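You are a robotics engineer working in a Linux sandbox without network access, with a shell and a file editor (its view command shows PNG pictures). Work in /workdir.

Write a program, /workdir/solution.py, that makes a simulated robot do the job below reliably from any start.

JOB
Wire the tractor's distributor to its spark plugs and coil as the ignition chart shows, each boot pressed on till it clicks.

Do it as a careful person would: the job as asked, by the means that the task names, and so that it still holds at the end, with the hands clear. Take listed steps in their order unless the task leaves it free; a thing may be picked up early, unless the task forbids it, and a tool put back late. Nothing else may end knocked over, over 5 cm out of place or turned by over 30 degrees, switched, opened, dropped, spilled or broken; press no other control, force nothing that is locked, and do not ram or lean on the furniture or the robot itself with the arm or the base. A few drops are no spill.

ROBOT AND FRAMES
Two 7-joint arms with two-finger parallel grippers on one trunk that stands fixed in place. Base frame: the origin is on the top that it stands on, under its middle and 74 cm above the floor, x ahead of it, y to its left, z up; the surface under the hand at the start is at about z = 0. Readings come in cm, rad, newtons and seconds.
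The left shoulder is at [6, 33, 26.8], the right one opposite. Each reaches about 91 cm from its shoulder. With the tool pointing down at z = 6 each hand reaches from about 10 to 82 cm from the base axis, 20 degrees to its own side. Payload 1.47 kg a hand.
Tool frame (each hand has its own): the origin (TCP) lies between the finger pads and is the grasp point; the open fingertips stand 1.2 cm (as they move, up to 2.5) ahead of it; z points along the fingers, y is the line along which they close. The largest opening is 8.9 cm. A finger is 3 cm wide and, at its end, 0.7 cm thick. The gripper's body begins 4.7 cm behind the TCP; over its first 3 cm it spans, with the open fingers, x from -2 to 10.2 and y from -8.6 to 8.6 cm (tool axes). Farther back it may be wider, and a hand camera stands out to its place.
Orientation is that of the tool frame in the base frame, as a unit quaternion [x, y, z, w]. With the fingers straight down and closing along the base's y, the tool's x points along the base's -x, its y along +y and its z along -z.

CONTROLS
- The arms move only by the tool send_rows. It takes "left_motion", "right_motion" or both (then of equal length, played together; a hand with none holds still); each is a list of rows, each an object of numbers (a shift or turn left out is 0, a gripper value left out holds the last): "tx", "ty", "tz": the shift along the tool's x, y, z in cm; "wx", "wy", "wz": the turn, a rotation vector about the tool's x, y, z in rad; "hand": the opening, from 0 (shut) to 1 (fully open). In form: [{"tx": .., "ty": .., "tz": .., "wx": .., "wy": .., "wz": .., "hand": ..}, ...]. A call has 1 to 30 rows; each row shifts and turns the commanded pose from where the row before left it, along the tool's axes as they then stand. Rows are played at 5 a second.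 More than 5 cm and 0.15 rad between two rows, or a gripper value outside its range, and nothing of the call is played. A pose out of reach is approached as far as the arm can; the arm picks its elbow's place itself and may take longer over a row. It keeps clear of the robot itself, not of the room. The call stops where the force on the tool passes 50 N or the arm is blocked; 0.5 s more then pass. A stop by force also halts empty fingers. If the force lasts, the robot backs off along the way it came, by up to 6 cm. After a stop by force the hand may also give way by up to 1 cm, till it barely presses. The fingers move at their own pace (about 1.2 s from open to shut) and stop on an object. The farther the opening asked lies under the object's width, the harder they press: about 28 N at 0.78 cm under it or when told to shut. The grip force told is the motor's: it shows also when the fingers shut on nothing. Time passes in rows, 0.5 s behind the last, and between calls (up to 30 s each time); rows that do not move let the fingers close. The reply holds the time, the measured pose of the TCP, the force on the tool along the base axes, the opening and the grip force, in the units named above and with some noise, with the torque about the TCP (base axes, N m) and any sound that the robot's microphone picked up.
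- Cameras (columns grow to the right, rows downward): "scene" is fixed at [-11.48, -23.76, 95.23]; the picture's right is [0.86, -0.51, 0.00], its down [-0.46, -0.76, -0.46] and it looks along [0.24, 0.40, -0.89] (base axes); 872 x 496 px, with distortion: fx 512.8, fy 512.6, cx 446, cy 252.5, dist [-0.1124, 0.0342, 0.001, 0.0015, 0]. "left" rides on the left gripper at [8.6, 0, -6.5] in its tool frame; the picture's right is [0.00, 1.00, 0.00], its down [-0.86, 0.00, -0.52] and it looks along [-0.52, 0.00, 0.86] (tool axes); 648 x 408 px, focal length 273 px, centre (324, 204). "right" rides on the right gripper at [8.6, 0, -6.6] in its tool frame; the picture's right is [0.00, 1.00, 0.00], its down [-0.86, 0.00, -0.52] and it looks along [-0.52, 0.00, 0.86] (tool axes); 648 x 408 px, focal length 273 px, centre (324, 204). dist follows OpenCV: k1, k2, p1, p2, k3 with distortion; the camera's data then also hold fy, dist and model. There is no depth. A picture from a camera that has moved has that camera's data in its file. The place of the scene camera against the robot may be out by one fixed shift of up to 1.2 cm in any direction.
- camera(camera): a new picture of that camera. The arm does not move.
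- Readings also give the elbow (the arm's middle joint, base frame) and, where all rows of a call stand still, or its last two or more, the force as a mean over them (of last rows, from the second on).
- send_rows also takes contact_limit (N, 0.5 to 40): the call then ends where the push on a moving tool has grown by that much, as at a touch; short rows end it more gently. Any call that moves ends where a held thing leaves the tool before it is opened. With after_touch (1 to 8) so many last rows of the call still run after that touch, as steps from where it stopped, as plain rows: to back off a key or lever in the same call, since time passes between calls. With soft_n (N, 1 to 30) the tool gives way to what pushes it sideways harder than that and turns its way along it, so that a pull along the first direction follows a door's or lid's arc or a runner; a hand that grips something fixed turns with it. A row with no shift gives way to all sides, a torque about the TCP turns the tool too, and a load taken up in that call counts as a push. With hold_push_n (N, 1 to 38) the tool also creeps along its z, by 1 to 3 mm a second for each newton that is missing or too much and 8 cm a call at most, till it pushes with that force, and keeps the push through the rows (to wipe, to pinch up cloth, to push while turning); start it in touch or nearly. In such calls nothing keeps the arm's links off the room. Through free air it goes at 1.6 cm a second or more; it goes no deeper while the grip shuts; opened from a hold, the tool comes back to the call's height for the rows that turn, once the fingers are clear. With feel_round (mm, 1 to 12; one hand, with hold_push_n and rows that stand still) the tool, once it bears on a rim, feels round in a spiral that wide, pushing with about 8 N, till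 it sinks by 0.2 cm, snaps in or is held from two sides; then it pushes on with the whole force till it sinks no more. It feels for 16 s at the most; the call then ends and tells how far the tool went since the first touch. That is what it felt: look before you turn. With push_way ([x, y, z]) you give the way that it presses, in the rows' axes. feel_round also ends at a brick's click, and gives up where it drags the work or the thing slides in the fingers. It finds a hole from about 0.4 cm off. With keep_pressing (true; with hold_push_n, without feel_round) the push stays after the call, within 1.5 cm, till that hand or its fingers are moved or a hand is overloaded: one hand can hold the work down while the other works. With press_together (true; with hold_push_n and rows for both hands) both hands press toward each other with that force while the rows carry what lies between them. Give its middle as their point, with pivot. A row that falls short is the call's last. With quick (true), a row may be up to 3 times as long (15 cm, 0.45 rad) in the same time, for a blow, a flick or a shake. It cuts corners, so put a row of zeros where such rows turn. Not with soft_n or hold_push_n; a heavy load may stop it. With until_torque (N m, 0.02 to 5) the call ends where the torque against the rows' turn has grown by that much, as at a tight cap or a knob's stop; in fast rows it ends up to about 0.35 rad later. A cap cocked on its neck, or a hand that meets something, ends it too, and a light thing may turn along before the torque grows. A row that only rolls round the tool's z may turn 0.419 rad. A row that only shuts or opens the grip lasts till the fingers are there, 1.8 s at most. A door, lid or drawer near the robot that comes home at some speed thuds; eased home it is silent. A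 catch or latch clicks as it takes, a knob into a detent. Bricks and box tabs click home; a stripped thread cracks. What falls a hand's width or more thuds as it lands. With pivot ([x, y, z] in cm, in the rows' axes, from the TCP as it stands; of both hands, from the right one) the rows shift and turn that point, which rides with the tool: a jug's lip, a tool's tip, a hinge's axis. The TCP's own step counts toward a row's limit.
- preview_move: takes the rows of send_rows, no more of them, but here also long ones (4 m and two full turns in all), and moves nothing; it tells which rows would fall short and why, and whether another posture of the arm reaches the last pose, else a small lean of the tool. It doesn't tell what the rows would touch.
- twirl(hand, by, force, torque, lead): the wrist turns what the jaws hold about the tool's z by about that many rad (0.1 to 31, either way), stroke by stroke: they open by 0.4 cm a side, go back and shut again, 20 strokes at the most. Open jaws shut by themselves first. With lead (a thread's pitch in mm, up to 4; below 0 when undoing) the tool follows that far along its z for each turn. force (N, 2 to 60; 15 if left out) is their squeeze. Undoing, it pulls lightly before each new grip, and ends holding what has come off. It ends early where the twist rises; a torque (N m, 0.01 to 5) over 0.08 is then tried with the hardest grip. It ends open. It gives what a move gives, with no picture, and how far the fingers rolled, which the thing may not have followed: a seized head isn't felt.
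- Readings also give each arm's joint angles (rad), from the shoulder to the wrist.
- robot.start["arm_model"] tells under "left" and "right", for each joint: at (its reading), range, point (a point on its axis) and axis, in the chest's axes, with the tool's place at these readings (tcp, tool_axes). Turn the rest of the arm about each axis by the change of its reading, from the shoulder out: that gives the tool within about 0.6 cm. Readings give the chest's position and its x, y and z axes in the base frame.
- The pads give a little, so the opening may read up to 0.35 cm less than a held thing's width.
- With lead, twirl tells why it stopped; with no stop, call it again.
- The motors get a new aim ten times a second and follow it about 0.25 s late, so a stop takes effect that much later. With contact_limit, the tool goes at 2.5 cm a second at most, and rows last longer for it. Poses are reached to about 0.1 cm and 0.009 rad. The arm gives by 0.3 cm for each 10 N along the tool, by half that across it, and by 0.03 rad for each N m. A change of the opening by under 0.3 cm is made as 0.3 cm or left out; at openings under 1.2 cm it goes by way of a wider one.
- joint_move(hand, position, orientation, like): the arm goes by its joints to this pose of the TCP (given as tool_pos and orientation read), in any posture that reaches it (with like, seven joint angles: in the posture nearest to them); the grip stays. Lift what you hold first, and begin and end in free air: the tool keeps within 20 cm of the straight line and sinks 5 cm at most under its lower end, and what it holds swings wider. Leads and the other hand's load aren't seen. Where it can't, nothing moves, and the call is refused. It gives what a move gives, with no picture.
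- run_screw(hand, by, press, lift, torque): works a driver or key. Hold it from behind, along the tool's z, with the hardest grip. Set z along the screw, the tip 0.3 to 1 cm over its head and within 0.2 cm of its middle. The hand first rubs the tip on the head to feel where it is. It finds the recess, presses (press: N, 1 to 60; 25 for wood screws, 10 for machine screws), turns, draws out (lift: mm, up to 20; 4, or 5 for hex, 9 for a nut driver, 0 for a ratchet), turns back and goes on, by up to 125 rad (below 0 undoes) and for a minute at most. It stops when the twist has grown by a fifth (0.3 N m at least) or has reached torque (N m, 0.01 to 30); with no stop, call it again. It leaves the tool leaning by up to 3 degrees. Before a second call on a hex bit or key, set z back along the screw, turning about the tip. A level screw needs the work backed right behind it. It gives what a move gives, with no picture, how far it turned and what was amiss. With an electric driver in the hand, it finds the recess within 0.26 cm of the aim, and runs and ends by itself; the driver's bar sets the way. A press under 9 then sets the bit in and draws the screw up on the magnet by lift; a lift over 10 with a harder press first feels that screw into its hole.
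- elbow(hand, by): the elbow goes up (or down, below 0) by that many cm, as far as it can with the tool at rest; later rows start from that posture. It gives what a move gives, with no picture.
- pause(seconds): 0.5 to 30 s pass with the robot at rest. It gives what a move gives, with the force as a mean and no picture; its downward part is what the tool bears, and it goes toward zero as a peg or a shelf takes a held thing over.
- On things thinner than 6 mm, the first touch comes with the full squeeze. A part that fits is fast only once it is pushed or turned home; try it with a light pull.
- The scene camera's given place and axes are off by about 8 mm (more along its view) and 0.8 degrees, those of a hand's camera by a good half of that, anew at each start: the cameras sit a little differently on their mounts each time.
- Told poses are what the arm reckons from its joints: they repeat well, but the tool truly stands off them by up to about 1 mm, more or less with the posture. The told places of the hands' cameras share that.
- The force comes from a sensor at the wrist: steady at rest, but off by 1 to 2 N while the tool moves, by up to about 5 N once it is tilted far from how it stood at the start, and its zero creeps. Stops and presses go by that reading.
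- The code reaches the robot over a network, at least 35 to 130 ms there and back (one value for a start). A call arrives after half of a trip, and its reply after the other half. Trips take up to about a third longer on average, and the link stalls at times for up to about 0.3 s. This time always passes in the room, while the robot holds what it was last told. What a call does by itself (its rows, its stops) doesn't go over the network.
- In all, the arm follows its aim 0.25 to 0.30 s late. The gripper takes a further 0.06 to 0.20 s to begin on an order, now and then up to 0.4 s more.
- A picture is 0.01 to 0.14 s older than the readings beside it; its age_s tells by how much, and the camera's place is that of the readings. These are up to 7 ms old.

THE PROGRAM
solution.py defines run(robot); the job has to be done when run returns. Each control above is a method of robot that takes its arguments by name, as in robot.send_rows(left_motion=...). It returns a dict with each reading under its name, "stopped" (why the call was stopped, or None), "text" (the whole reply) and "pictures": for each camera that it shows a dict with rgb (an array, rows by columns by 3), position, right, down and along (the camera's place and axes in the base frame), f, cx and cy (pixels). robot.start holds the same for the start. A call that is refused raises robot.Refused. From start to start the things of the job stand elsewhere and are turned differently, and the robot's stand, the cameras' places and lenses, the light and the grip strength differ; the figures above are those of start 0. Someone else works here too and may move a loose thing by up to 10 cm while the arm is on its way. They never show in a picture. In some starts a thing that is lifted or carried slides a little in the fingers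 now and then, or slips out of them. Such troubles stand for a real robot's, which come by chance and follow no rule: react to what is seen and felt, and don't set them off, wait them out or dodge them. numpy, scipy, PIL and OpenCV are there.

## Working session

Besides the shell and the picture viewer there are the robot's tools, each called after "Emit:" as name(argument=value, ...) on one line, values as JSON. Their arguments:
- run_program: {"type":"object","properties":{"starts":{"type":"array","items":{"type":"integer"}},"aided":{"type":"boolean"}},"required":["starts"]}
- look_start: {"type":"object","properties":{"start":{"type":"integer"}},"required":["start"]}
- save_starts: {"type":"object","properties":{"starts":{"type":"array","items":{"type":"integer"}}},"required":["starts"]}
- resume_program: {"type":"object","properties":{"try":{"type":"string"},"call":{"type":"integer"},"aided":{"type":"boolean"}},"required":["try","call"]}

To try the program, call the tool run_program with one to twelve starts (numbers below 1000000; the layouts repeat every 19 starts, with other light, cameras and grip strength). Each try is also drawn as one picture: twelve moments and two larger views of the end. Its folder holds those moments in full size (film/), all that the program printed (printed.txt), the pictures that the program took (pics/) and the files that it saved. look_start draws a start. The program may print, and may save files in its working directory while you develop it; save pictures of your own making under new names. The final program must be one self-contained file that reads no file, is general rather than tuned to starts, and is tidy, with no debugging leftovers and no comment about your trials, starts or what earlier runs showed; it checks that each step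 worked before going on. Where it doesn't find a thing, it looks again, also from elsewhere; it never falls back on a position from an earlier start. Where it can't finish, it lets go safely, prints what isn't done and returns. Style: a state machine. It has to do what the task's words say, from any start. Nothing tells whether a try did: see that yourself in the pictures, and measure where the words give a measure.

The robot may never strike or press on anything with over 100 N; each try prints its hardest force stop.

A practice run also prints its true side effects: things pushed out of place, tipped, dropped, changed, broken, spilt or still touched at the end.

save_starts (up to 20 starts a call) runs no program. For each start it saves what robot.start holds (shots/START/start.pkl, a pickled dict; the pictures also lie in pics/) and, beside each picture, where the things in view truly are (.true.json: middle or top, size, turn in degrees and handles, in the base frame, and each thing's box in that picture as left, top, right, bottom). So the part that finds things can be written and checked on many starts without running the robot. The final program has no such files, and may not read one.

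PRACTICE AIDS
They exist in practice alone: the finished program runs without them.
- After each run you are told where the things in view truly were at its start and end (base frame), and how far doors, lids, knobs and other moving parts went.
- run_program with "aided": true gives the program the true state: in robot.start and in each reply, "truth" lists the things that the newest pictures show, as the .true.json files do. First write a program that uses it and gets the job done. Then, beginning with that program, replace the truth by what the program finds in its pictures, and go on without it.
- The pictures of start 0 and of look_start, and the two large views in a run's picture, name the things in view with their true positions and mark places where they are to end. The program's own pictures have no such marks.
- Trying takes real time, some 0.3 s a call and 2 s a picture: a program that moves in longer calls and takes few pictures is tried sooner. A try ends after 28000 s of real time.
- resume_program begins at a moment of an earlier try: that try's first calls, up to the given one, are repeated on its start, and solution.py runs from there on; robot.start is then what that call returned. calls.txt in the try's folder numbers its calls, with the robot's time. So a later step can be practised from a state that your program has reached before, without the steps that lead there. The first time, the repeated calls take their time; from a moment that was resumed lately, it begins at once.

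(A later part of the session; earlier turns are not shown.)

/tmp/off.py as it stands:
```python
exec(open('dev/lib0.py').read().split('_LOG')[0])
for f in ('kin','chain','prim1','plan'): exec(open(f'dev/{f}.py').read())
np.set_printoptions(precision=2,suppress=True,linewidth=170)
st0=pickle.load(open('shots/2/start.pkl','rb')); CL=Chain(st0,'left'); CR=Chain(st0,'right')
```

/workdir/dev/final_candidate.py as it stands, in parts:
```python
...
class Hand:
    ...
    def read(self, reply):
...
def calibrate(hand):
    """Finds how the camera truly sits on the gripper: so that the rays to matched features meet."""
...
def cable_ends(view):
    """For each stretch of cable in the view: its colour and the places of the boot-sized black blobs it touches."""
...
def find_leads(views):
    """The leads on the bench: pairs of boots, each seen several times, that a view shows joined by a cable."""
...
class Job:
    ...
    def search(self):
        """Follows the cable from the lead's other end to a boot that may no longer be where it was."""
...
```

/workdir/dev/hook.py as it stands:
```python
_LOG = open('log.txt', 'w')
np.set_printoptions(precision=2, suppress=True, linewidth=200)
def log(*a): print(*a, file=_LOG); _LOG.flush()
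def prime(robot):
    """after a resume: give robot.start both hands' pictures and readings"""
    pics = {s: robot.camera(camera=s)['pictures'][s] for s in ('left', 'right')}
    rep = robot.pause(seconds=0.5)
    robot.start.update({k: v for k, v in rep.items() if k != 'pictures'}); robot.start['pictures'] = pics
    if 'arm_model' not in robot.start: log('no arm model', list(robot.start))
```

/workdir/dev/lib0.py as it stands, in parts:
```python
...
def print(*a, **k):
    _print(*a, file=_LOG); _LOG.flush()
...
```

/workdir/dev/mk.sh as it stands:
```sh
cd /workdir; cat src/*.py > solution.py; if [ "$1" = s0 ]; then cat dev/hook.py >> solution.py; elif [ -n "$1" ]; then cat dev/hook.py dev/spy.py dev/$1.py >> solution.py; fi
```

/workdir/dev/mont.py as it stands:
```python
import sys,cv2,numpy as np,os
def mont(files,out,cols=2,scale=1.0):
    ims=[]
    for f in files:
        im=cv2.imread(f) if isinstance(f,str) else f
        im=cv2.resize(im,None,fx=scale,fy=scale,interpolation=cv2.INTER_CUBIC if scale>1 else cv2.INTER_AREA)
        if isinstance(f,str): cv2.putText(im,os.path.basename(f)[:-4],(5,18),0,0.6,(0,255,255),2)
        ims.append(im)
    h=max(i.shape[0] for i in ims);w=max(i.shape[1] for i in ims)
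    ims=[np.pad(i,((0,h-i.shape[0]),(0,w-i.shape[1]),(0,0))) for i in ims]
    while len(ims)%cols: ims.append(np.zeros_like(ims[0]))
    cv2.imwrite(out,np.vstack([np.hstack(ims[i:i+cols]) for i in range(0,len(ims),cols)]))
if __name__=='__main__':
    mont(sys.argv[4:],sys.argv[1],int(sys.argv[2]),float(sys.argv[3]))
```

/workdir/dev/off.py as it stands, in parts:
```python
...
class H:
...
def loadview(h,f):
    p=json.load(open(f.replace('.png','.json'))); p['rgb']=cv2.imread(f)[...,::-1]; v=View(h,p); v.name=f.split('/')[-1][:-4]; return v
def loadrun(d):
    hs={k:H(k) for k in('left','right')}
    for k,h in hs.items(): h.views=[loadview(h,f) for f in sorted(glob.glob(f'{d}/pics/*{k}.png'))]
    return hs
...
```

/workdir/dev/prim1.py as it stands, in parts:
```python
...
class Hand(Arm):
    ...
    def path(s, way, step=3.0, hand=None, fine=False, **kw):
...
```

View /workdir/runs/048_start209/film.png

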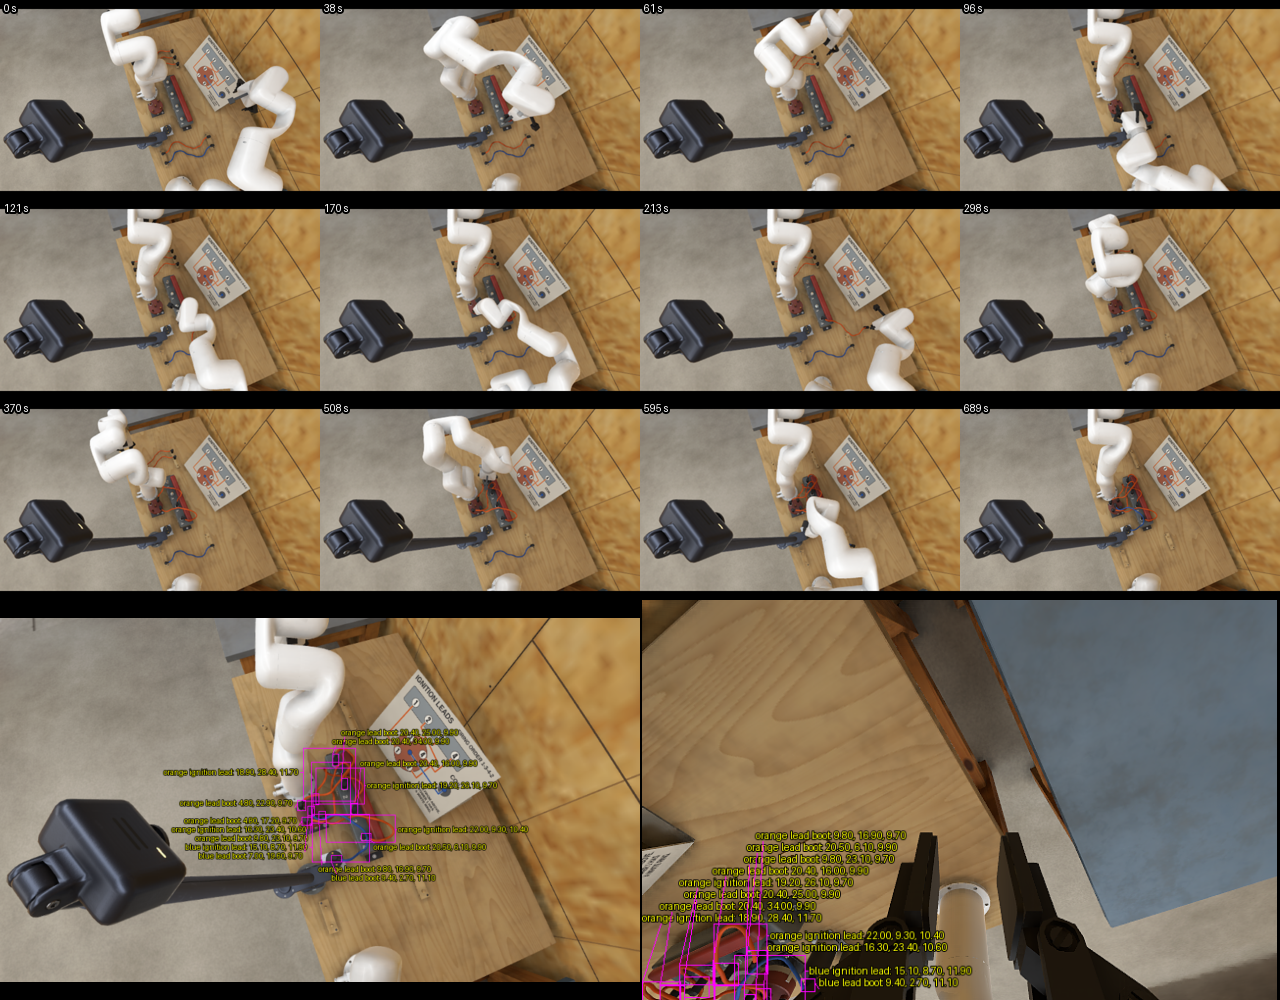

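```bash
cd /workdir && for s in 200 209 206 211 201; do echo == $s; awk '{k=$4; sub(/send_rows/,"r",k); sub(/joint_move/,"j",k); sub(/camera/,"C",k); if (k==p) n++; else {if(p) printf "%s%s ", p, (n>1?n:""); if (k=="r") printf "[%s]", $1; p=k; n=1}} END{print p n}' runs/048_start$s/calls.txt | sed 's/\(j[0-9]* C \)\{2,\}/… /g'; done; ls runs/048_start209/film runs/048_start209/pics | tail -30
```

```text
== 200
… j2 [68]r j C [71]r4 C j5 C [82]r18 … j3 [109]r j C [112]r4 C j7 C [125]r29 j6 [160]r3 … j [185]r j C [188]r4 C j7 C [201]r16 … j3 [227]r j C [230]r4 C j5 C [241]r11 … j5 [262]r j C [265]r4 C j5 C [276]r13 … j2 [297]r j C [300]r4 C j4 C [310]r12 … j [329]r j C [332]r4 C j7 C [345]r13 … j [367]r j C [370]r4 C j4 C [380]r12 … j3 [400]r j C [403]r4 C j7 C [416]r13 … j7 [446]r j C [449]r4 C j5 C [460]r11 … j [477]r j C [480]r4 C j7 C [493]r14 … j2
== 209
… j5 [73]r j C [76]r4 C j6 C [88]r13 … j [107]r j C [110]r4 C j7 C [123]r20 j6 [149]r3 … j3 [176]r j C [179]r4 C j7 C [192]r20 … j3 [223]r j C [226]r4 C j5 C [237]r12 … j3 [257]r j C [260]r4 C j5 C [271]r15 … j4 [296]r j C [299]r4 C j5 C [310]r12 … j [329]r j C [332]r4 C j7 C [345]r13 … j [367]r j C [370]r4 C j4 C [380]r17 … j2 [404]r j C [407]r4 C j7 C [420]r18 … j4 [452]r j C [455]r4 C j4 C [465]r14 … j4 [488]r j C [491]r4 C j6 C [503]r15 … j3
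== 206
… j4 [76]r j C [79]r4 C j5 C [90]r18 … j [114]r j C [117]r4 C j7 C [130]r19 … j3 [161]r j C [164]r4 C j5 C [175]r12 … j4 [196]r j C [199]r4 C j6 C [211]r15 … j2 [234]r j C [237]r4 C j5 C [248]r13 … j [268]r j C [271]r4 C j7 C [284]r16 … j [309]r j C [312]r4 C j4 C [322]r13 … j2 [342]r j C [345]r4 C j6 C [357]r13 … j5 [385]r j C [388]r4 C j4 C [398]r16 … j2 [421]r j C [424]r4 C j6 C [436]r16 … j3
== 211
… j4 [69]r j C [72]r4 C j5 C [83]r13 … j [102]r j C [105]r4 C j7 C [118]r14 … j3 [143]r j C [146]r4 C j5 C [157]r40 … j4 [211]r j C [214]r4 C j5 C [225]r16 … j2 [249]r j C [252]r4 C j5 C [263]r15 … j2 [286]r j C [289]r4 C j5 C [300]r17 … j [324]r j C [327]r4 C j3 C [336]r12 … j [354]r j C [357]r4 C j7 C [370]r16 … j6 [401]r j C [404]r4 C j5 C [415]r13 … j [434]r j C [437]r4 C j7 C [450]r16 … j4
== 201
… j2 [68]r j C [71]r4 C j6 C [83]r12 … j4 [106]r j C [109]r4 C j7 C [122]r14 … j3 [147]r j C [150]r4 C j5 C [161]r12 … j5 [183]r j C [186]r4 C j5 C [197]r13 … j4 [220]r j C [223]r4 C j4 C [233]r13 … j [253]r j C [256]r4 C j7 C [269]r13 … j [291]r j C [294]r4 C j4 C [304]r13 … j3 [325]r j C [328]r4 C j7 C [341]r13 … j6 [370]r j C [373]r4 C j4 C [383]r12 … j3 [403]r j C [406]r4 C j6 C [418]r14 … j3
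466_left.json
466_left.png
492_right.json
492_right.png
495_right.json
495_right.png
502_right.json
502_right.png
507_right.json
507_right.png
513_right.json
513_right.png
530_right.json
530_right.png
532_right.json
532_right.png
540_right.json
540_right.png
545_right.json
545_right.png
552_right.json
552_right.png
576_left.json
576_left.png
578_left.json
578_left.png
580_left.json
580_left.png
582_left.json
582_left.png
```

```bash
cd /workdir && sh dev/mk.sh s2 && python3 - <<'EOF'
from PIL import Image
import glob,re
for s in (200,209):
    fs=sorted(glob.glob(f'/workdir/runs/048_start{s}/pics/*.png'),key=lambda f:int(re.search(r'/(\d+)_',f.split('pics')[1])[1]))
    print(s,[f.split('/')[-1] for f in fs][28:52])
EOF
```

```text
200 ['072_right.png', '075_right.png', '078_right.png', '084_right.png', '090_right.png', '097_right.png', '122_right.png', '125_right.png', '132_right.png', '138_right.png', '147_right.png', '196_right.png', '199_right.png', '201_right.png', '203_right.png', '205_right.png', '207_right.png', '211_right.png', '213_right.png', '217_right.png', '223_right.png', '233_right.png', '255_left.png', '258_left.png']
209 ['075_right.png', '077_right.png', '082_right.png', '092_right.png', '098_right.png', '106_right.png', '124_right.png', '127_right.png', '131_right.png', '137_right.png', '146_right.png', '186_right.png', '188_right.png', '190_right.png', '192_right.png', '194_right.png', '197_right.png', '200_right.png', '202_right.png', '209_right.png', '214_right.png', '223_right.png', '251_left.png', '253_left.png']
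```

Emit:
run_program(starts=[200,209,211], aided=true)

```text
start 200: the program ran to its end; ended at 611 s after 497 calls; force stops 0; side effects: none; picture: runs/049_start200/film.png
truly, at the start (base frame, cm): orange ignition lead middle [17.5, 59.0, 1.5]; orange lead boot middle [2.0, 59.0, 2.7], turned 0.0 degrees; orange lead boot middle [33.0, 59.0, 2.7], turned 180.0 degrees; orange ignition lead middle [17.5, 53.0, 1.5]; orange lead boot middle [2.0, 53.0, 2.7], turned 0.0 degrees; orange lead boot middle [33.0, 53.0, 2.7], turned 180.0 degrees; orange ignition lead middle [17.5, 47.0, 1.5]; orange lead boot middle [2.0, 47.0, 2.7], turned 0.0 degrees; orange lead boot middle [33.0, 47.0, 2.7], turned 180.0 degrees; orange ignition lead middle [17.5, -10.0, 1.5]; orange lead boot middle [2.0, -10.0, 2.7], turned 0.0 degrees; orange lead boot middle [33.0, -10.0, 2.7], turned -180.0 degrees; blue ignition lead middle [17.5, -16.0, 1.5]; blue lead boot middle [2.0, -16.0, 2.7], turned 0.0 degrees; blue lead boot middle [33.0, -16.0, 2.7], turned -180.0 degrees; ignition chart middle [48.6, 27.1, 13.3], turned -85.0 degrees
truly, at the end (base frame, cm): orange ignition lead middle [19.1, 28.4, 11.6]; orange lead boot middle [20.4, 33.9, 9.9], turned 61.0 degrees; orange lead boot middle [4.8, 22.9, 9.7], turned 30.0 degrees; orange ignition lead middle [16.4, 24.0, 11.0]; orange lead boot middle [20.4, 24.9, 9.9], turned 66.0 degrees; orange lead boot middle [4.8, 17.2, 9.7], turned -23.0 degrees; orange ignition lead middle [21.5, 24.8, 9.2]; orange lead boot middle [20.4, 16.0, 9.9], turned 66.0 degrees; orange lead boot middle [9.9, 23.1, 9.7], turned 58.0 degrees; orange ignition lead middle [19.8, 6.3, 8.8]; orange lead boot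 middle [20.5, 6.1, 9.9], turned -50.0 degrees; orange lead boot middle [10.0, 17.0, 9.7], turned -47.0 degrees; blue ignition lead middle [15.0, 8.5, 12.0]; blue lead boot middle [9.4, 2.7, 11.1], turned -36.0 degrees; blue lead boot middle [7.0, 19.6, 9.8], turned -86.0 degrees
carry tower 4 the right arm was stopped on its way
All ten boots have clicked home. time 611.4 calls 497

start 209: the program ran to its end; ended at 581 s after 456 calls; force stops 0; side effects: none; picture: runs/049_start209/film.png
truly, at the start (base frame, cm): orange ignition lead middle [17.5, 59.0, 1.5]; orange lead boot middle [2.0, 59.0, 2.7], turned 0.0 degrees; orange lead boot middle [33.0, 59.0, 2.7], turned 180.0 degrees; orange ignition lead middle [17.5, 53.0, 1.5]; orange lead boot middle [2.0, 53.0, 2.7], turned 0.0 degrees; orange lead boot middle [33.0, 53.0, 2.7], turned 180.0 degrees; orange ignition lead middle [17.5, 47.0, 1.5]; orange lead boot middle [2.0, 47.0, 2.7], turned 0.0 degrees; orange lead boot middle [33.0, 47.0, 2.7], turned 180.0 degrees; orange ignition lead middle [17.5, -10.0, 1.5]; orange lead boot middle [2.0, -10.0, 2.7], turned 0.0 degrees; orange lead boot middle [33.0, -10.0, 2.7], turned -180.0 degrees; blue ignition lead middle [17.5, -16.0, 1.5]; blue lead boot middle [2.0, -16.0, 2.7], turned 0.0 degrees; blue lead boot middle [33.0, -16.0, 2.7], turned -180.0 degrees; ignition chart middle [51.2, 26.6, 13.3], turned -80.0 degrees
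truly, at the end (base frame, cm): orange ignition lead middle [18.9, 28.3, 11.6]; orange lead boot middle [20.4, 33.9, 9.9], turned 62.0 degrees; orange lead boot middle [4.8, 22.8, 9.7], turned 31.0 degrees; orange ignition lead middle [16.2, 23.5, 10.6]; orange lead boot middle [20.4, 25.0, 9.9], turned 66.0 degrees; orange lead boot middle [4.8, 17.2, 9.7], turned -23.0 degrees; orange ignition lead middle [19.1, 26.1, 9.8]; orange lead boot middle [20.4, 16.0, 9.9], turned 68.0 degrees; orange lead boot middle [9.8, 23.0, 9.7], turned 61.0 degrees; orange ignition lead middle [21.7, 8.7, 10.8]; orange lead boot middle [20.5, 6.1, 9.9], turned -51.0 degrees; orange lead boot middle [9.7, 16.9, 9.7], turned -75.0 degrees; blue ignition lead middle [15.0, 8.4, 11.7]; blue lead boot middle [9.4, 2.7, 11.1], turned -37.0 degrees; blue lead boot middle [7.0, 19.6, 9.7], turned -87.0 degrees
All ten boots have clicked home. time 581.3 calls 456

start 211: the program ran to its end; ended at 166 s after 121 calls; force stops 0; side effects: none; picture: runs/049_start211/film.png
truly, at the start (base frame, cm): orange ignition lead middle [17.5, 59.0, 1.5]; orange lead boot middle [2.0, 59.0, 2.7], turned 0.0 degrees; orange lead boot middle [33.0, 59.0, 2.7], turned 180.0 degrees; orange ignition lead middle [17.5, 53.0, 1.5]; orange lead boot middle [2.0, 53.0, 2.7], turned 0.0 degrees; orange lead boot middle [33.0, 53.0, 2.7], turned 180.0 degrees; orange ignition lead middle [17.5, 47.0, 1.5]; orange lead boot middle [2.0, 47.0, 2.7], turned 0.0 degrees; orange lead boot middle [33.0, 47.0, 2.7], turned 180.0 degrees; orange ignition lead middle [17.5, -10.0, 1.5]; orange lead boot middle [33.0, -10.0, 2.7], turned -180.0 degrees; blue ignition lead middle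 [17.5, -16.0, 1.5]; blue lead boot middle [33.0, -16.0, 2.7], turned -180.0 degrees; ignition chart middle [52.4, 18.1, 13.3], turned -86.0 degrees
truly, at the end (base frame, cm): orange ignition lead middle [17.5, 59.0, 1.5]; orange lead boot middle [2.0, 59.0, 2.7], turned 0.0 degrees; orange lead boot middle [33.0, 59.0, 2.7], turned 180.0 degrees; orange ignition lead middle [17.5, 53.0, 1.5]; orange lead boot middle [2.0, 53.0, 2.7], turned 0.0 degrees; orange lead boot middle [33.0, 53.0, 2.7], turned 180.0 degrees; orange ignition lead middle [17.5, 47.0, 1.5]; orange lead boot middle [2.0, 47.0, 2.7], turned 0.0 degrees; orange lead boot middle [33.0, 47.0, 2.7], turned 180.0 degrees; orange ignition lead middle [17.5, -10.0, 1.5]; orange lead boot middle [2.0, -10.0, 2.7], turned 0.0 degrees; orange lead boot middle [33.0, -10.0, 2.7], turned -180.0 degrees; blue ignition lead middle [17.5, -16.0, 1.5]; blue lead boot middle [2.0, -16.0, 2.7], turned 0.0 degrees; blue lead boot middle [33.0, -16.0, 2.7], turned -180.0 degrees
survey  the five leads are not found
survey  the five leads are not found
survey  the five leads are not found
survey  the five leads are not found
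Not done: nothing is wired, as the bench was not made out. time 165.7 calls 121
```

```bash
cd /workdir && cat runs/049_start211/log.txt | cut -c1-200 | head -20; ls runs/049_start211/pics | grep png | tr '\n' ' '; echo; cat dev/off.py | head -60; cat runs/049_start211/pics/$(ls runs/049_start211/pics | grep json | head -1)
```

```text
#0 t=0 survey 
   TROUBLE the five leads are not found
#28 t=36 survey 
   TROUBLE the five leads are not found
#58 t=75 survey 
   TROUBLE the five leads are not found
#89 t=116 survey 
   TROUBLE the five leads are not found
#119 t=154 finish 
Not done: nothing is wired, as the bench was not made out.
000_left.png 000_right.png 000_scene.png 004_right.png 006_right.png 008_right.png 011_right.png 013_right.png 020_left.png 022_left.png 024_left.png 027_left.png 029_left.png 031_left.png 034_left.png 039_right.png 042_right.png 044_right.png 046_right.png 049_right.png 051_right.png 056_left.png 059_left.png 061_left.png 063_left.png 066_left.png 068_left.png 070_left.png 076_right.png 078_right.png 080_right.png 083_right.png 085_right.png 087_right.png 094_left.png 096_left.png 098_left.png 100_left.png 103_left.png 105_left.png 107_left.png 112_right.png 115_right.png 117_right.png 119_right.png 121_right.png 124_right.png 128_left.png 130_left.png 133_left.png 135_left.png 137_left.png 139_left.png 142_left.png 
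import sys,glob,json,pickle,time
for f in sorted(glob.glob('/workdir/src/*.py')): exec(compile(open(f).read(),f,'exec'))
sys.path.insert(0,'/workdir/dev')
from mont import mont
np.set_printoptions(precision=2,suppress=True,linewidth=190)
class H:
    def __init__(s,side): s.side=side; s.correction=np.eye(4); s.views=[]
def loadview(h,f):
    p=json.load(open(f.replace('.png','.json'))); p['rgb']=cv2.imread(f)[...,::-1]; v=View(h,p); v.name=f.split('/')[-1][:-4]; return v
def loadrun(d):
    hs={k:H(k) for k in('left','right')}
    for k,h in hs.items(): h.views=[loadview(h,f) for f in sorted(glob.glob(f'{d}/pics/*{k}.png'))]
    return hs
TIPS=dict(T1=(4.38,22.62,9.8),T3=(9.62,22.62,9.8),T4=(9.62,17.38,9.8),T2=(4.38,17.38,9.8),TC=(7,20,9.8),CO=(9,3,11.3),P1=(20.2,33.5,10.05),P2=(20.2,24.5,10.05),P3=(20.2,15.5,10.05),P4=(20.2,6.5,10.05))
TT=np.array(list(TIPS.values()))
S23=[24,27,36,31,26,29,32,33,35,39]
{"position": [-1.81, 73.11, 39.17], "right": [-0.0052, 1.0, -0.0046], "down": [0.8561, 0.0069, 0.5169], "along": [0.5169, -0.0012, -0.8561], "f": 273.4, "cx": 324.0, "cy": 204.0, "age_s": 0.043}
```

```bash
cd /workdir && python3 - <<'EOF'
from PIL import Image
import glob
fs=sorted(glob.glob('/workdir/runs/049_start211/pics/*.png'))
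fs=[f for f in fs if 'scene' not in f][:14]
W=Image.new('RGB',(486*4,306*4))
for i,f in enumerate(fs): W.paste(Image.open(f).resize((486,306)),(486*(i%4),306*(i//4)))
W.save('/tmp/m211.png'); print(fs)
EOF
grep -n "tower 4" -A3 runs/049_start200/log.txt | cut -c1-260 | head -60
```

```text
['/workdir/runs/049_start211/pics/000_left.png', '/workdir/runs/049_start211/pics/000_right.png', '/workdir/runs/049_start211/pics/004_right.png', '/workdir/runs/049_start211/pics/006_right.png', '/workdir/runs/049_start211/pics/008_right.png', '/workdir/runs/049_start211/pics/011_right.png', '/workdir/runs/049_start211/pics/013_right.png', '/workdir/runs/049_start211/pics/020_left.png', '/workdir/runs/049_start211/pics/022_left.png', '/workdir/runs/049_start211/pics/024_left.png', '/workdir/runs/049_start211/pics/027_left.png', '/workdir/runs/049_start211/pics/029_left.png', '/workdir/runs/049_start211/pics/031_left.png', '/workdir/runs/049_start211/pics/034_left.png']
4:      tower 4 [ 9.54 17.45  9.81]
5-      plug 3 [20.09 15.58  9.95]
6-      tower 3 [ 9.54 22.66  9.76]
7-      plug 2 [20.09 24.55  9.95]
--
33:#98 t=119 locate tower 4
34-     find_boot 2 ('[33.42 -9.8   0.94] yaw 174 lean [  4. -11.]', array([ 33.07, -10.13,   2.84]), 'true', ([33.1, -10.2, 2.9], 173.0, 13))
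35:#103 t=123 prepare tower 4
36-     plan right toward tilt 15 lean 0 outlet -75 psi -6..105 mid [20.  5. 19.]
37:#103 t=123 grasp tower 4
38-     find_boot 3 ('[33.42 -9.8   0.9 ] yaw 174 lean [  4. -12.]', array([ 33.07, -10.15,   2.8 ]), 'true', ([33.1, -10.2, 2.9], 173.0, 13))
39:#110 t=134 carry tower 4
40-     held change [-0.03  0.   -0.05] centre [ 33.07 -10.2    5.71] true ([33.1, -10.2, 5.9], 173.0, 13)
41-   #114 joint_move stopped (right hand): the held thing left the tool; the commanded pose is now the measured heard None
42-   TROUBLE the right arm was stopped on its way
43:#114 t=138 put_back tower 4
44:#115 t=138 withdraw tower 4
45:#121 t=148 choose tower 4
46:#121 t=148 search tower 4
47-     trace 4 n 24 from [20.1   6.63  9.75] to [ 41.1  -14.76   3.25] true ([42.2, -15.7, 2.1], 135.0, 20)
48-     trace 6 n 24 from [20.1   6.63  9.75] to [ 41.09 -14.87   3.51] true ([42.2, -15.7, 2.1], 135.0, 20)
49:#133 t=160 locate tower 4
50-     find_boot 4 ('[ 42.5  -15.29   0.2 ] yaw 136 lean [ -3. -18.]', array([ 42.06, -15.56,   2.1 ]), 'true', ([42.2, -15.7, 2.1], 135.0, 20))
51:#137 t=164 prepare tower 4
52-     plan right toward tilt 15 lean 0 outlet -45 psi -45..-225 mid [24.  3. 19.]
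53:#137 t=164 grasp tower 4
54-     find_boot 5 ('[ 42.51 -15.28   0.2 ] yaw 136 lean [ -3. -19.]', array([ 42.06, -15.55,   2.09]), 'true', ([42.2, -15.7, 2.1], 135.0, 20))
55:#144 t=175 carry tower 4
56-     held change [ 0.   -0.    0.07] centre [ 41.97 -15.62   5.06] true ([42.2, -15.8, 5.1], 135.0, 19)
57-     held change [-0.12  0.    0.06] centre [ 9.84 17.31 14.83] true ([9.8, 17.2, 14.9], -45.0, 1)
58:#152 t=184 engage tower 4
59-   #154 send_rows touch heard None
60-     push False 1.25:1,0,-0 w 1.76
61:#154 t=188 press tower 4
62-     push False 1.25:1,0,-0 1.23:1,-4,5 1.20:0,-5,8 1.03:0,-4,10 0.62:1,-3,7 0.57:1,-4,11 0.52:0,-3,14 w 1.76
63-   #165 send_rows  heard snap
64-     push True 0.47:4,-12,16 0.42:4,-11,19 0.41:2,-8,22 0.02:2,-4,18 w 1.76
65:#165 t=198 release tower 4
66:#168 t=201 choose tower 4
67-#168 t=201 locate plug 3
68-     find_boot 2 ('[ 1.47 47.1   0.83] yaw -2 lean [0. 1.]', array([ 1.98, 47.11,  2.73]), 'true', ([2.0, 47.0, 2.7], 0.0, 0))
69-#175 t=211 prepare plug 3
```

View /tmp/m211.png

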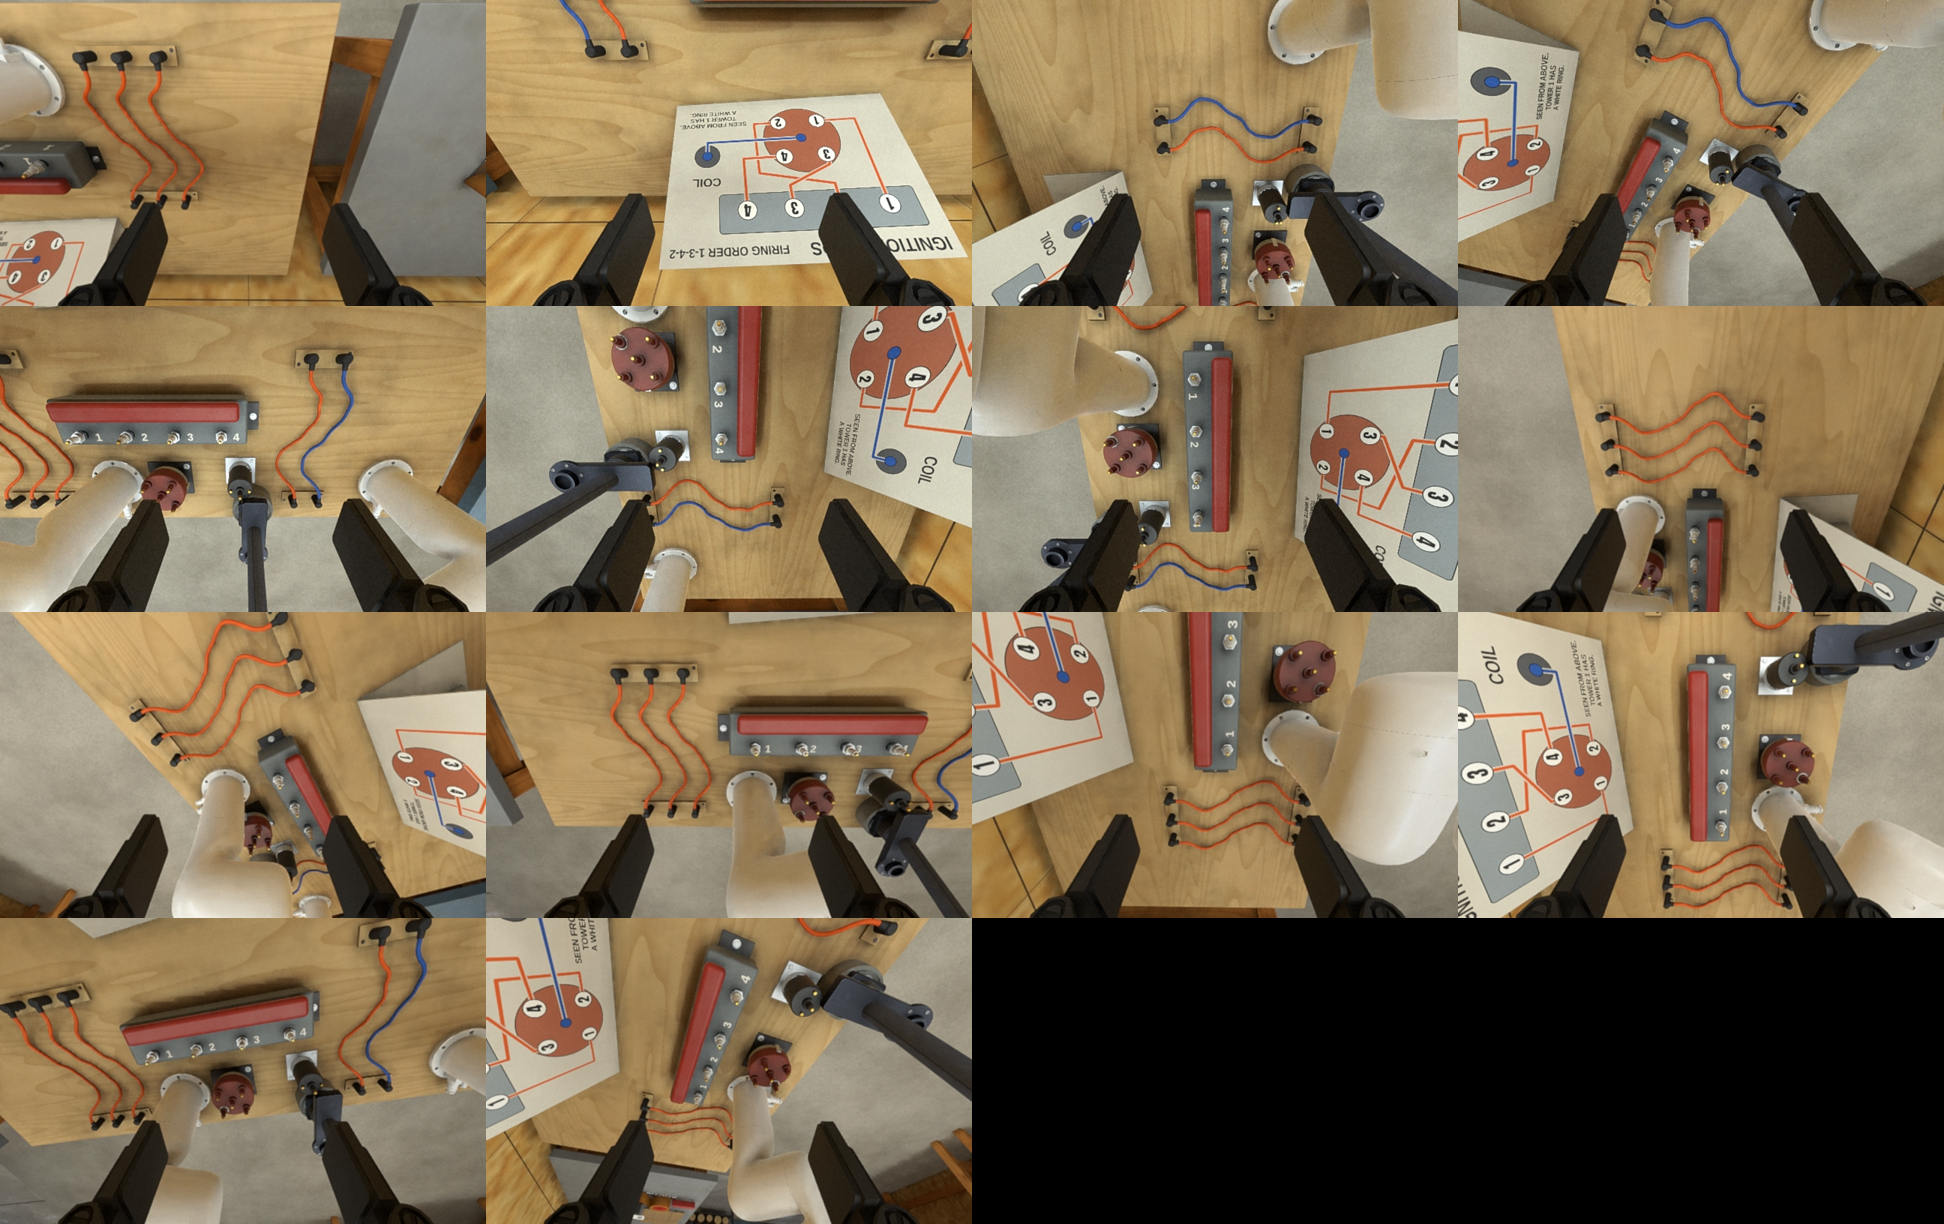

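```bash
cd /workdir && cat > /tmp/t51.py <<'EOF'
exec(open('/workdir/dev/off.py').read())
d='/workdir/runs/049_start211'
hs=loadrun(d)
for h in hs.values():
    h.all=[v for v in h.views if not v.name.startswith('000')]; h.views=[v for v in h.all if int(v.name[:3])<36]; calibrate(h)
views=[v for h in hs.values() for v in h.views]
for l in find_leads(views): print(l.colour,l.ends)
for v in views:
    for c,e in cable_ends(v):
        if len(e)>=2: print(v.name,c,[x[:2].round(1).tolist() for x in e])
views=[v for h in hs.values() for v in h.all]
print(); 
for l in find_leads(views): print(l.colour,l.ends)
EOF
python3 /tmp/t51.py
```

```text
blue [array([  1.26, -16.  ,   2.7 ]), array([ 33.29, -16.18,   2.7 ])]
orange [array([ 1.16, 46.92,  2.7 ]), array([33.28, 47.23,  2.7 ])]
orange [array([ 1.12, -9.98,  2.7 ]), array([ 33.28, -10.15,   2.7 ])]
orange [array([ 0.9 , 52.89,  2.7 ]), array([33.25, 53.19,  2.7 ])]
orange [array([ 0.94, 58.85,  2.7 ]), array([33.28, 59.08,  2.7 ])]
orange [array([27.53, 17.29,  2.7 ]), array([27.33, 29.15,  2.7 ])]
020_left orange [[1.1, 58.8], [33.4, 58.8]]
020_left orange [[1.2, 52.7], [33.4, 52.7]]
020_left orange [[1.3, 46.6], [33.4, 46.7]]
022_left orange [[33.3, 58.9], [0.8, 58.9]]
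022_left orange [[33.3, 52.8], [0.9, 52.9]]
022_left orange [[33.3, 46.8], [1.0, 46.8]]
024_left orange [[33.0, 53.2], [0.9, 53.1]]
024_left orange [[33.0, 47.1], [0.7, 47.0]]
027_left orange [[33.3, 47.3], [1.3, 47.2]]
029_left orange [[27.5, 16.6], [27.3, 29.2]]
031_left orange [[33.0, -10.2], [1.2, -10.0]]
004_right orange [[33.4, -9.8], [1.4, -9.9]]
004_right blue [[33.4, -15.9], [1.3, -15.9]]
006_right orange [[33.3, -9.9], [1.1, -9.9]]
006_right blue [[33.3, -16.0], [1.0, -16.0]]
008_right orange [[33.2, -10.1], [1.1, -10.0]]
008_right blue [[33.2, -16.2], [1.3, -16.0]]
011_right orange [[27.8, 22.6], [27.8, 17.5]]

blue [array([  1.26, -15.98,   2.7 ]), array([ 33.2 , -16.17,   2.7 ])]
orange [array([ 1.19, 46.91,  2.7 ]), array([33.22, 47.2 ,  2.7 ])]
orange [array([ 1.22, -9.96,  2.7 ]), array([ 33.2 , -10.16,   2.7 ])]
orange [array([ 1.17, 52.87,  2.7 ]), array([33.23, 53.19,  2.7 ])]
orange [array([ 1.07, 58.89,  2.7 ]), array([33.25, 59.1 ,  2.7 ])]
orange [array([27.51, 17.29,  2.7 ]), array([27.33, 29.15,  2.7 ])]
```

```bash
cd /workdir && nproc && ls runs | wc -l && cat > /tmp/t52.py <<'EOF'
exec(open('/workdir/dev/off.py').read())
import multiprocessing as mp, os
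cv2.setNumThreads(1)
def survey_views(d):
    """the first survey round: pictures from survey height, right then left"""
    hs={k:H(k) for k in('left','right')}
    fs=[f for f in sorted(glob.glob(f'{d}/pics/*.png')) if 'scene' not in f and not f.split('/')[-1].startswith('000')]
    seen_left=False
    for f in fs[:14]:
        side='left' if 'left' in f else 'right'
        v=loadview(hs[side],f)
        if v.told[2,3]<39 or (side=='right' and seen_left): break
        seen_left|=side=='left'
        hs[side].views.append(v)
    return hs
TRUE=np.array([[[1.2,y],[33.2,y]] for y in (-16,-10,47,53,59)])
def stats(views):
    stretches=[s for v in views for s in cable_ends(v)]; out=[]
    for colour in ('orange','blue'):
        own=[e for c,e in stretches if c==colour]
        boots=np.array([e for es in own for e in es])
        pairs=np.array([sorted(es,key=lambda e:norm(e[:2])) for es in own if len(es)==2 and norm(es[0]-es[1])>10])
        while len(pairs):
            votes=(norm(pairs[:,None]-pairs,axis=3).max(2)<2).sum(1); best=pairs[votes.argmax()]
            s=[(norm(boots-e,axis=1)<2).sum() for e in best]
            out.append((colour,bool(norm(TRUE-best[:,:2],axis=2).max(1).min()<2.5),int(votes.max()),int(min(s)),float(norm(best[0]-best[1])),best[:,:2].round(0).tolist()))
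            pairs=pairs[norm(pairs-best,axis=2).min(1)>2.5]
    return out
CASTS={'as is':(1,1,1),'warm':(1.08,1,0.88),'cool':(0.92,1,1.12),'dark':(0.75,0.75,0.75),'bright':(1.25,1.25,1.25)}
def one(d):
    try:
        hs=survey_views(d)
        if min(len(h.views) for h in hs.values())<4: return d,None
        for h in hs.values(): calibrate(h)
    except Trouble as e: return d,None
    views=[v for h in hs.values() for v in h.views]; res={}
    base=[v.rgb for v in views]
    for k,g in CASTS.items():
        for v,b in zip(views,base):
            v.rgb=np.clip(b*np.float32(g),0,255); v.value=v.rgb.max(2); v.black=0.45*np.percentile(v.value,60)
        res[k]=stats(views)
    return d,(res,{k:(h.correction,[v.name for v in h.views]) for k,h in hs.items()})
if __name__=='__main__':
    ds=[d for d in sorted(glob.glob('/workdir/runs/*')) if os.path.isdir(d+'/pics')]
    with mp.Pool(os.cpu_count()) as p: R=dict(r for r in p.map(one,ds,1) if r[1])
    pickle.dump(R,open('/tmp/leads.pkl','wb')); print(len(R),'runs',len({d.split('start')[1] for d in R}),'starts')
    for k in CASTS:
        T=[x for r,_ in R.values() for x in r[k] if x[1]]; F=[(d[-12:],x) for d,(r,_) in R.items() for x in r[k] if not x[1]]
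        print(k,'true',len(T),'of',5*len(R),'votes',np.bincount([x[2] for x in T]),'sightings',np.bincount([x[3] for x in T]))
        for f in F[:14]: print('    false',f)
        print('    false total',len(F))
EOF
time python3 /tmp/t52.py
```

```text
2
154
Still running in the background as job /tmp/bash_jobs.1000/20ff3022f0f4 (pid 12486).
```

```bash
cat /tmp/bash_jobs.1000/20ff3022f0f4/stdout /tmp/bash_jobs.1000/20ff3022f0f4/stderr; ps aux | grep t52 | head; uptime
```

```text
2
154
agent    12847  0.0  0.0   4320  2632 ?        S    20:35   0:00 grep t52
 20:35:45 up 18:49,  0 users,  load average: 0.00, 0.00, 0.08
```

```bash
kill -- -$(cat /tmp/bash_jobs.1000/20ff3022f0f4/pid); sleep 1; cd /workdir && sed -i 's/^def one(d):/def one(d):\n    matches.cache_clear()/; s/mp.Pool(os.cpu_count())/mp.Pool(2,maxtasksperchild=8)/' /tmp/t52.py && time timeout 560 python3 /tmp/t52.py
```

```text
99 runs 85 starts
as is true 495 of 495 votes [  0  25  67 162 197  44] sightings [  0   0  63 171 168  77  16]
    false ('/038_start80', ('orange', False, 1, 1, 10.983959771658913, [[27.0, 7.0], [28.0, 18.0]]))
    false ('/039_start95', ('orange', False, 1, 1, 10.127254405793533, [[28.0, 20.0], [28.0, 30.0]]))
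    false ('040_start105', ('orange', False, 1, 1, 10.519650220732126, [[27.0, 6.0], [28.0, 17.0]]))
    false ('041_start113', ('orange', False, 1, 1, 11.592366468503982, [[28.0, 23.0], [26.0, 34.0]]))
    false ('048_start203', ('orange', False, 1, 1, 10.41978065019128, [[28.0, 24.0], [27.0, 34.0]]))
    false ('048_start208', ('orange', False, 1, 1, 10.157921917576605, [[28.0, 24.0], [26.0, 35.0]]))
    false ('048_start211', ('orange', False, 1, 1, 12.555780138882673, [[27.0, 20.0], [27.0, 33.0]]))
    false ('049_start211', ('orange', False, 1, 2, 12.570210937985422, [[27.0, 17.0], [27.0, 29.0]]))
    false total 8
warm true 495 of 495 votes [  0  28  67 159 196  45] sightings [  0   0  63 171 168  76  17]
    false ('/031_start52', ('orange', False, 1, 2, 10.949085879813785, [[27.0, 6.0], [28.0, 17.0]]))
    false ('/031_start57', ('orange', False, 1, 1, 10.49288902382298, [[27.0, 6.0], [28.0, 17.0]]))
    false ('/032_start65', ('orange', False, 1, 1, 10.864144446866787, [[27.0, 6.0], [28.0, 17.0]]))
    false ('/032_start70', ('orange', False, 1, 1, 13.15959804661011, [[28.0, 18.0], [28.0, 31.0]]))
    false ('/038_start80', ('orange', False, 1, 1, 10.745710360552001, [[27.0, 6.0], [28.0, 17.0]]))
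    false ('/038_start82', ('orange', False, 1, 1, 11.073883288681902, [[28.0, 24.0], [26.0, 35.0]]))
    false ('/039_start94', ('orange', False, 1, 1, 10.243017241962477, [[28.0, 19.0], [28.0, 29.0]]))
    false ('/039_start95', ('orange', False, 1, 1, 10.127254405793533, [[28.0, 20.0], [28.0, 30.0]]))
    false ('/039_start99', ('orange', False, 1, 1, 11.500385559621835, [[10.0, 19.0], [2.0, 27.0]]))
    false ('040_start105', ('orange', False, 2, 2, 10.519650220732126, [[27.0, 6.0], [28.0, 17.0]]))
    false ('041_start113', ('orange', False, 1, 1, 11.664128677794658, [[28.0, 23.0], [26.0, 34.0]]))
    false ('041_start115', ('orange', False, 1, 1, 10.04604980020247, [[28.0, 25.0], [26.0, 35.0]]))
    false ('048_start200', ('orange', False, 1, 1, 10.164592432000378, [[28.0, 18.0], [27.0, 28.0]]))
    false ('048_start203', ('orange', False, 1, 1, 10.520463296920836, [[28.0, 24.0], [26.0, 34.0]]))
    false total 19
cool true 483 of 495 votes [  0  49  73 161 159  41] sightings [  0  18  42 153 182  75  13]
    false total 0
dark true 495 of 495 votes [  0  25  73 160 193  44] sightings [  0   0  63 171 168  78  15]
    false ('/038_start80', ('orange', False, 1, 1, 10.983959771658913, [[27.0, 7.0], [28.0, 18.0]]))
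    false ('/039_start95', ('orange', False, 1, 1, 10.127254405793533, [[28.0, 20.0], [28.0, 30.0]]))
    false ('048_start211', ('orange', False, 1, 1, 12.555780138882673, [[27.0, 20.0], [27.0, 33.0]]))
    false ('049_start211', ('orange', False, 1, 2, 12.570210937985422, [[27.0, 17.0], [27.0, 29.0]]))
    false total 4
bright true 495 of 495 votes [  0  28  64 164 195  44] sightings [  0   1  64 170 167  77  16]
    false ('/038_start80', ('orange', False, 1, 1, 10.983959771658913, [[27.0, 7.0], [28.0, 18.0]]))
    false ('/039_start95', ('orange', False, 1, 1, 10.127254405793533, [[28.0, 20.0], [28.0, 30.0]]))
    false ('040_start105', ('orange', False, 1, 1, 10.519650220732126, [[27.0, 6.0], [28.0, 17.0]]))
    false ('041_start113', ('orange', False, 1, 1, 11.592366468503982, [[28.0, 23.0], [26.0, 34.0]]))
    false ('041_start115', ('orange', False, 1, 1, 10.037520031226526, [[28.0, 25.0], [26.0, 35.0]]))
    false ('048_start203', ('orange', False, 1, 1, 10.41978065019128, [[28.0, 24.0], [27.0, 34.0]]))
    false ('048_start208', ('orange', False, 1, 1, 10.157921917576605, [[28.0, 24.0], [26.0, 35.0]]))
    false ('048_start211', ('orange', False, 1, 1, 12.555780138882673, [[27.0, 20.0], [27.0, 33.0]]))
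    false ('049_start211', ('orange', False, 1, 2, 12.570210937985422, [[27.0, 17.0], [27.0, 29.0]]))
    false total 9
real	1m49.085s
user	3m21.448s
sys	0m8.441s
```

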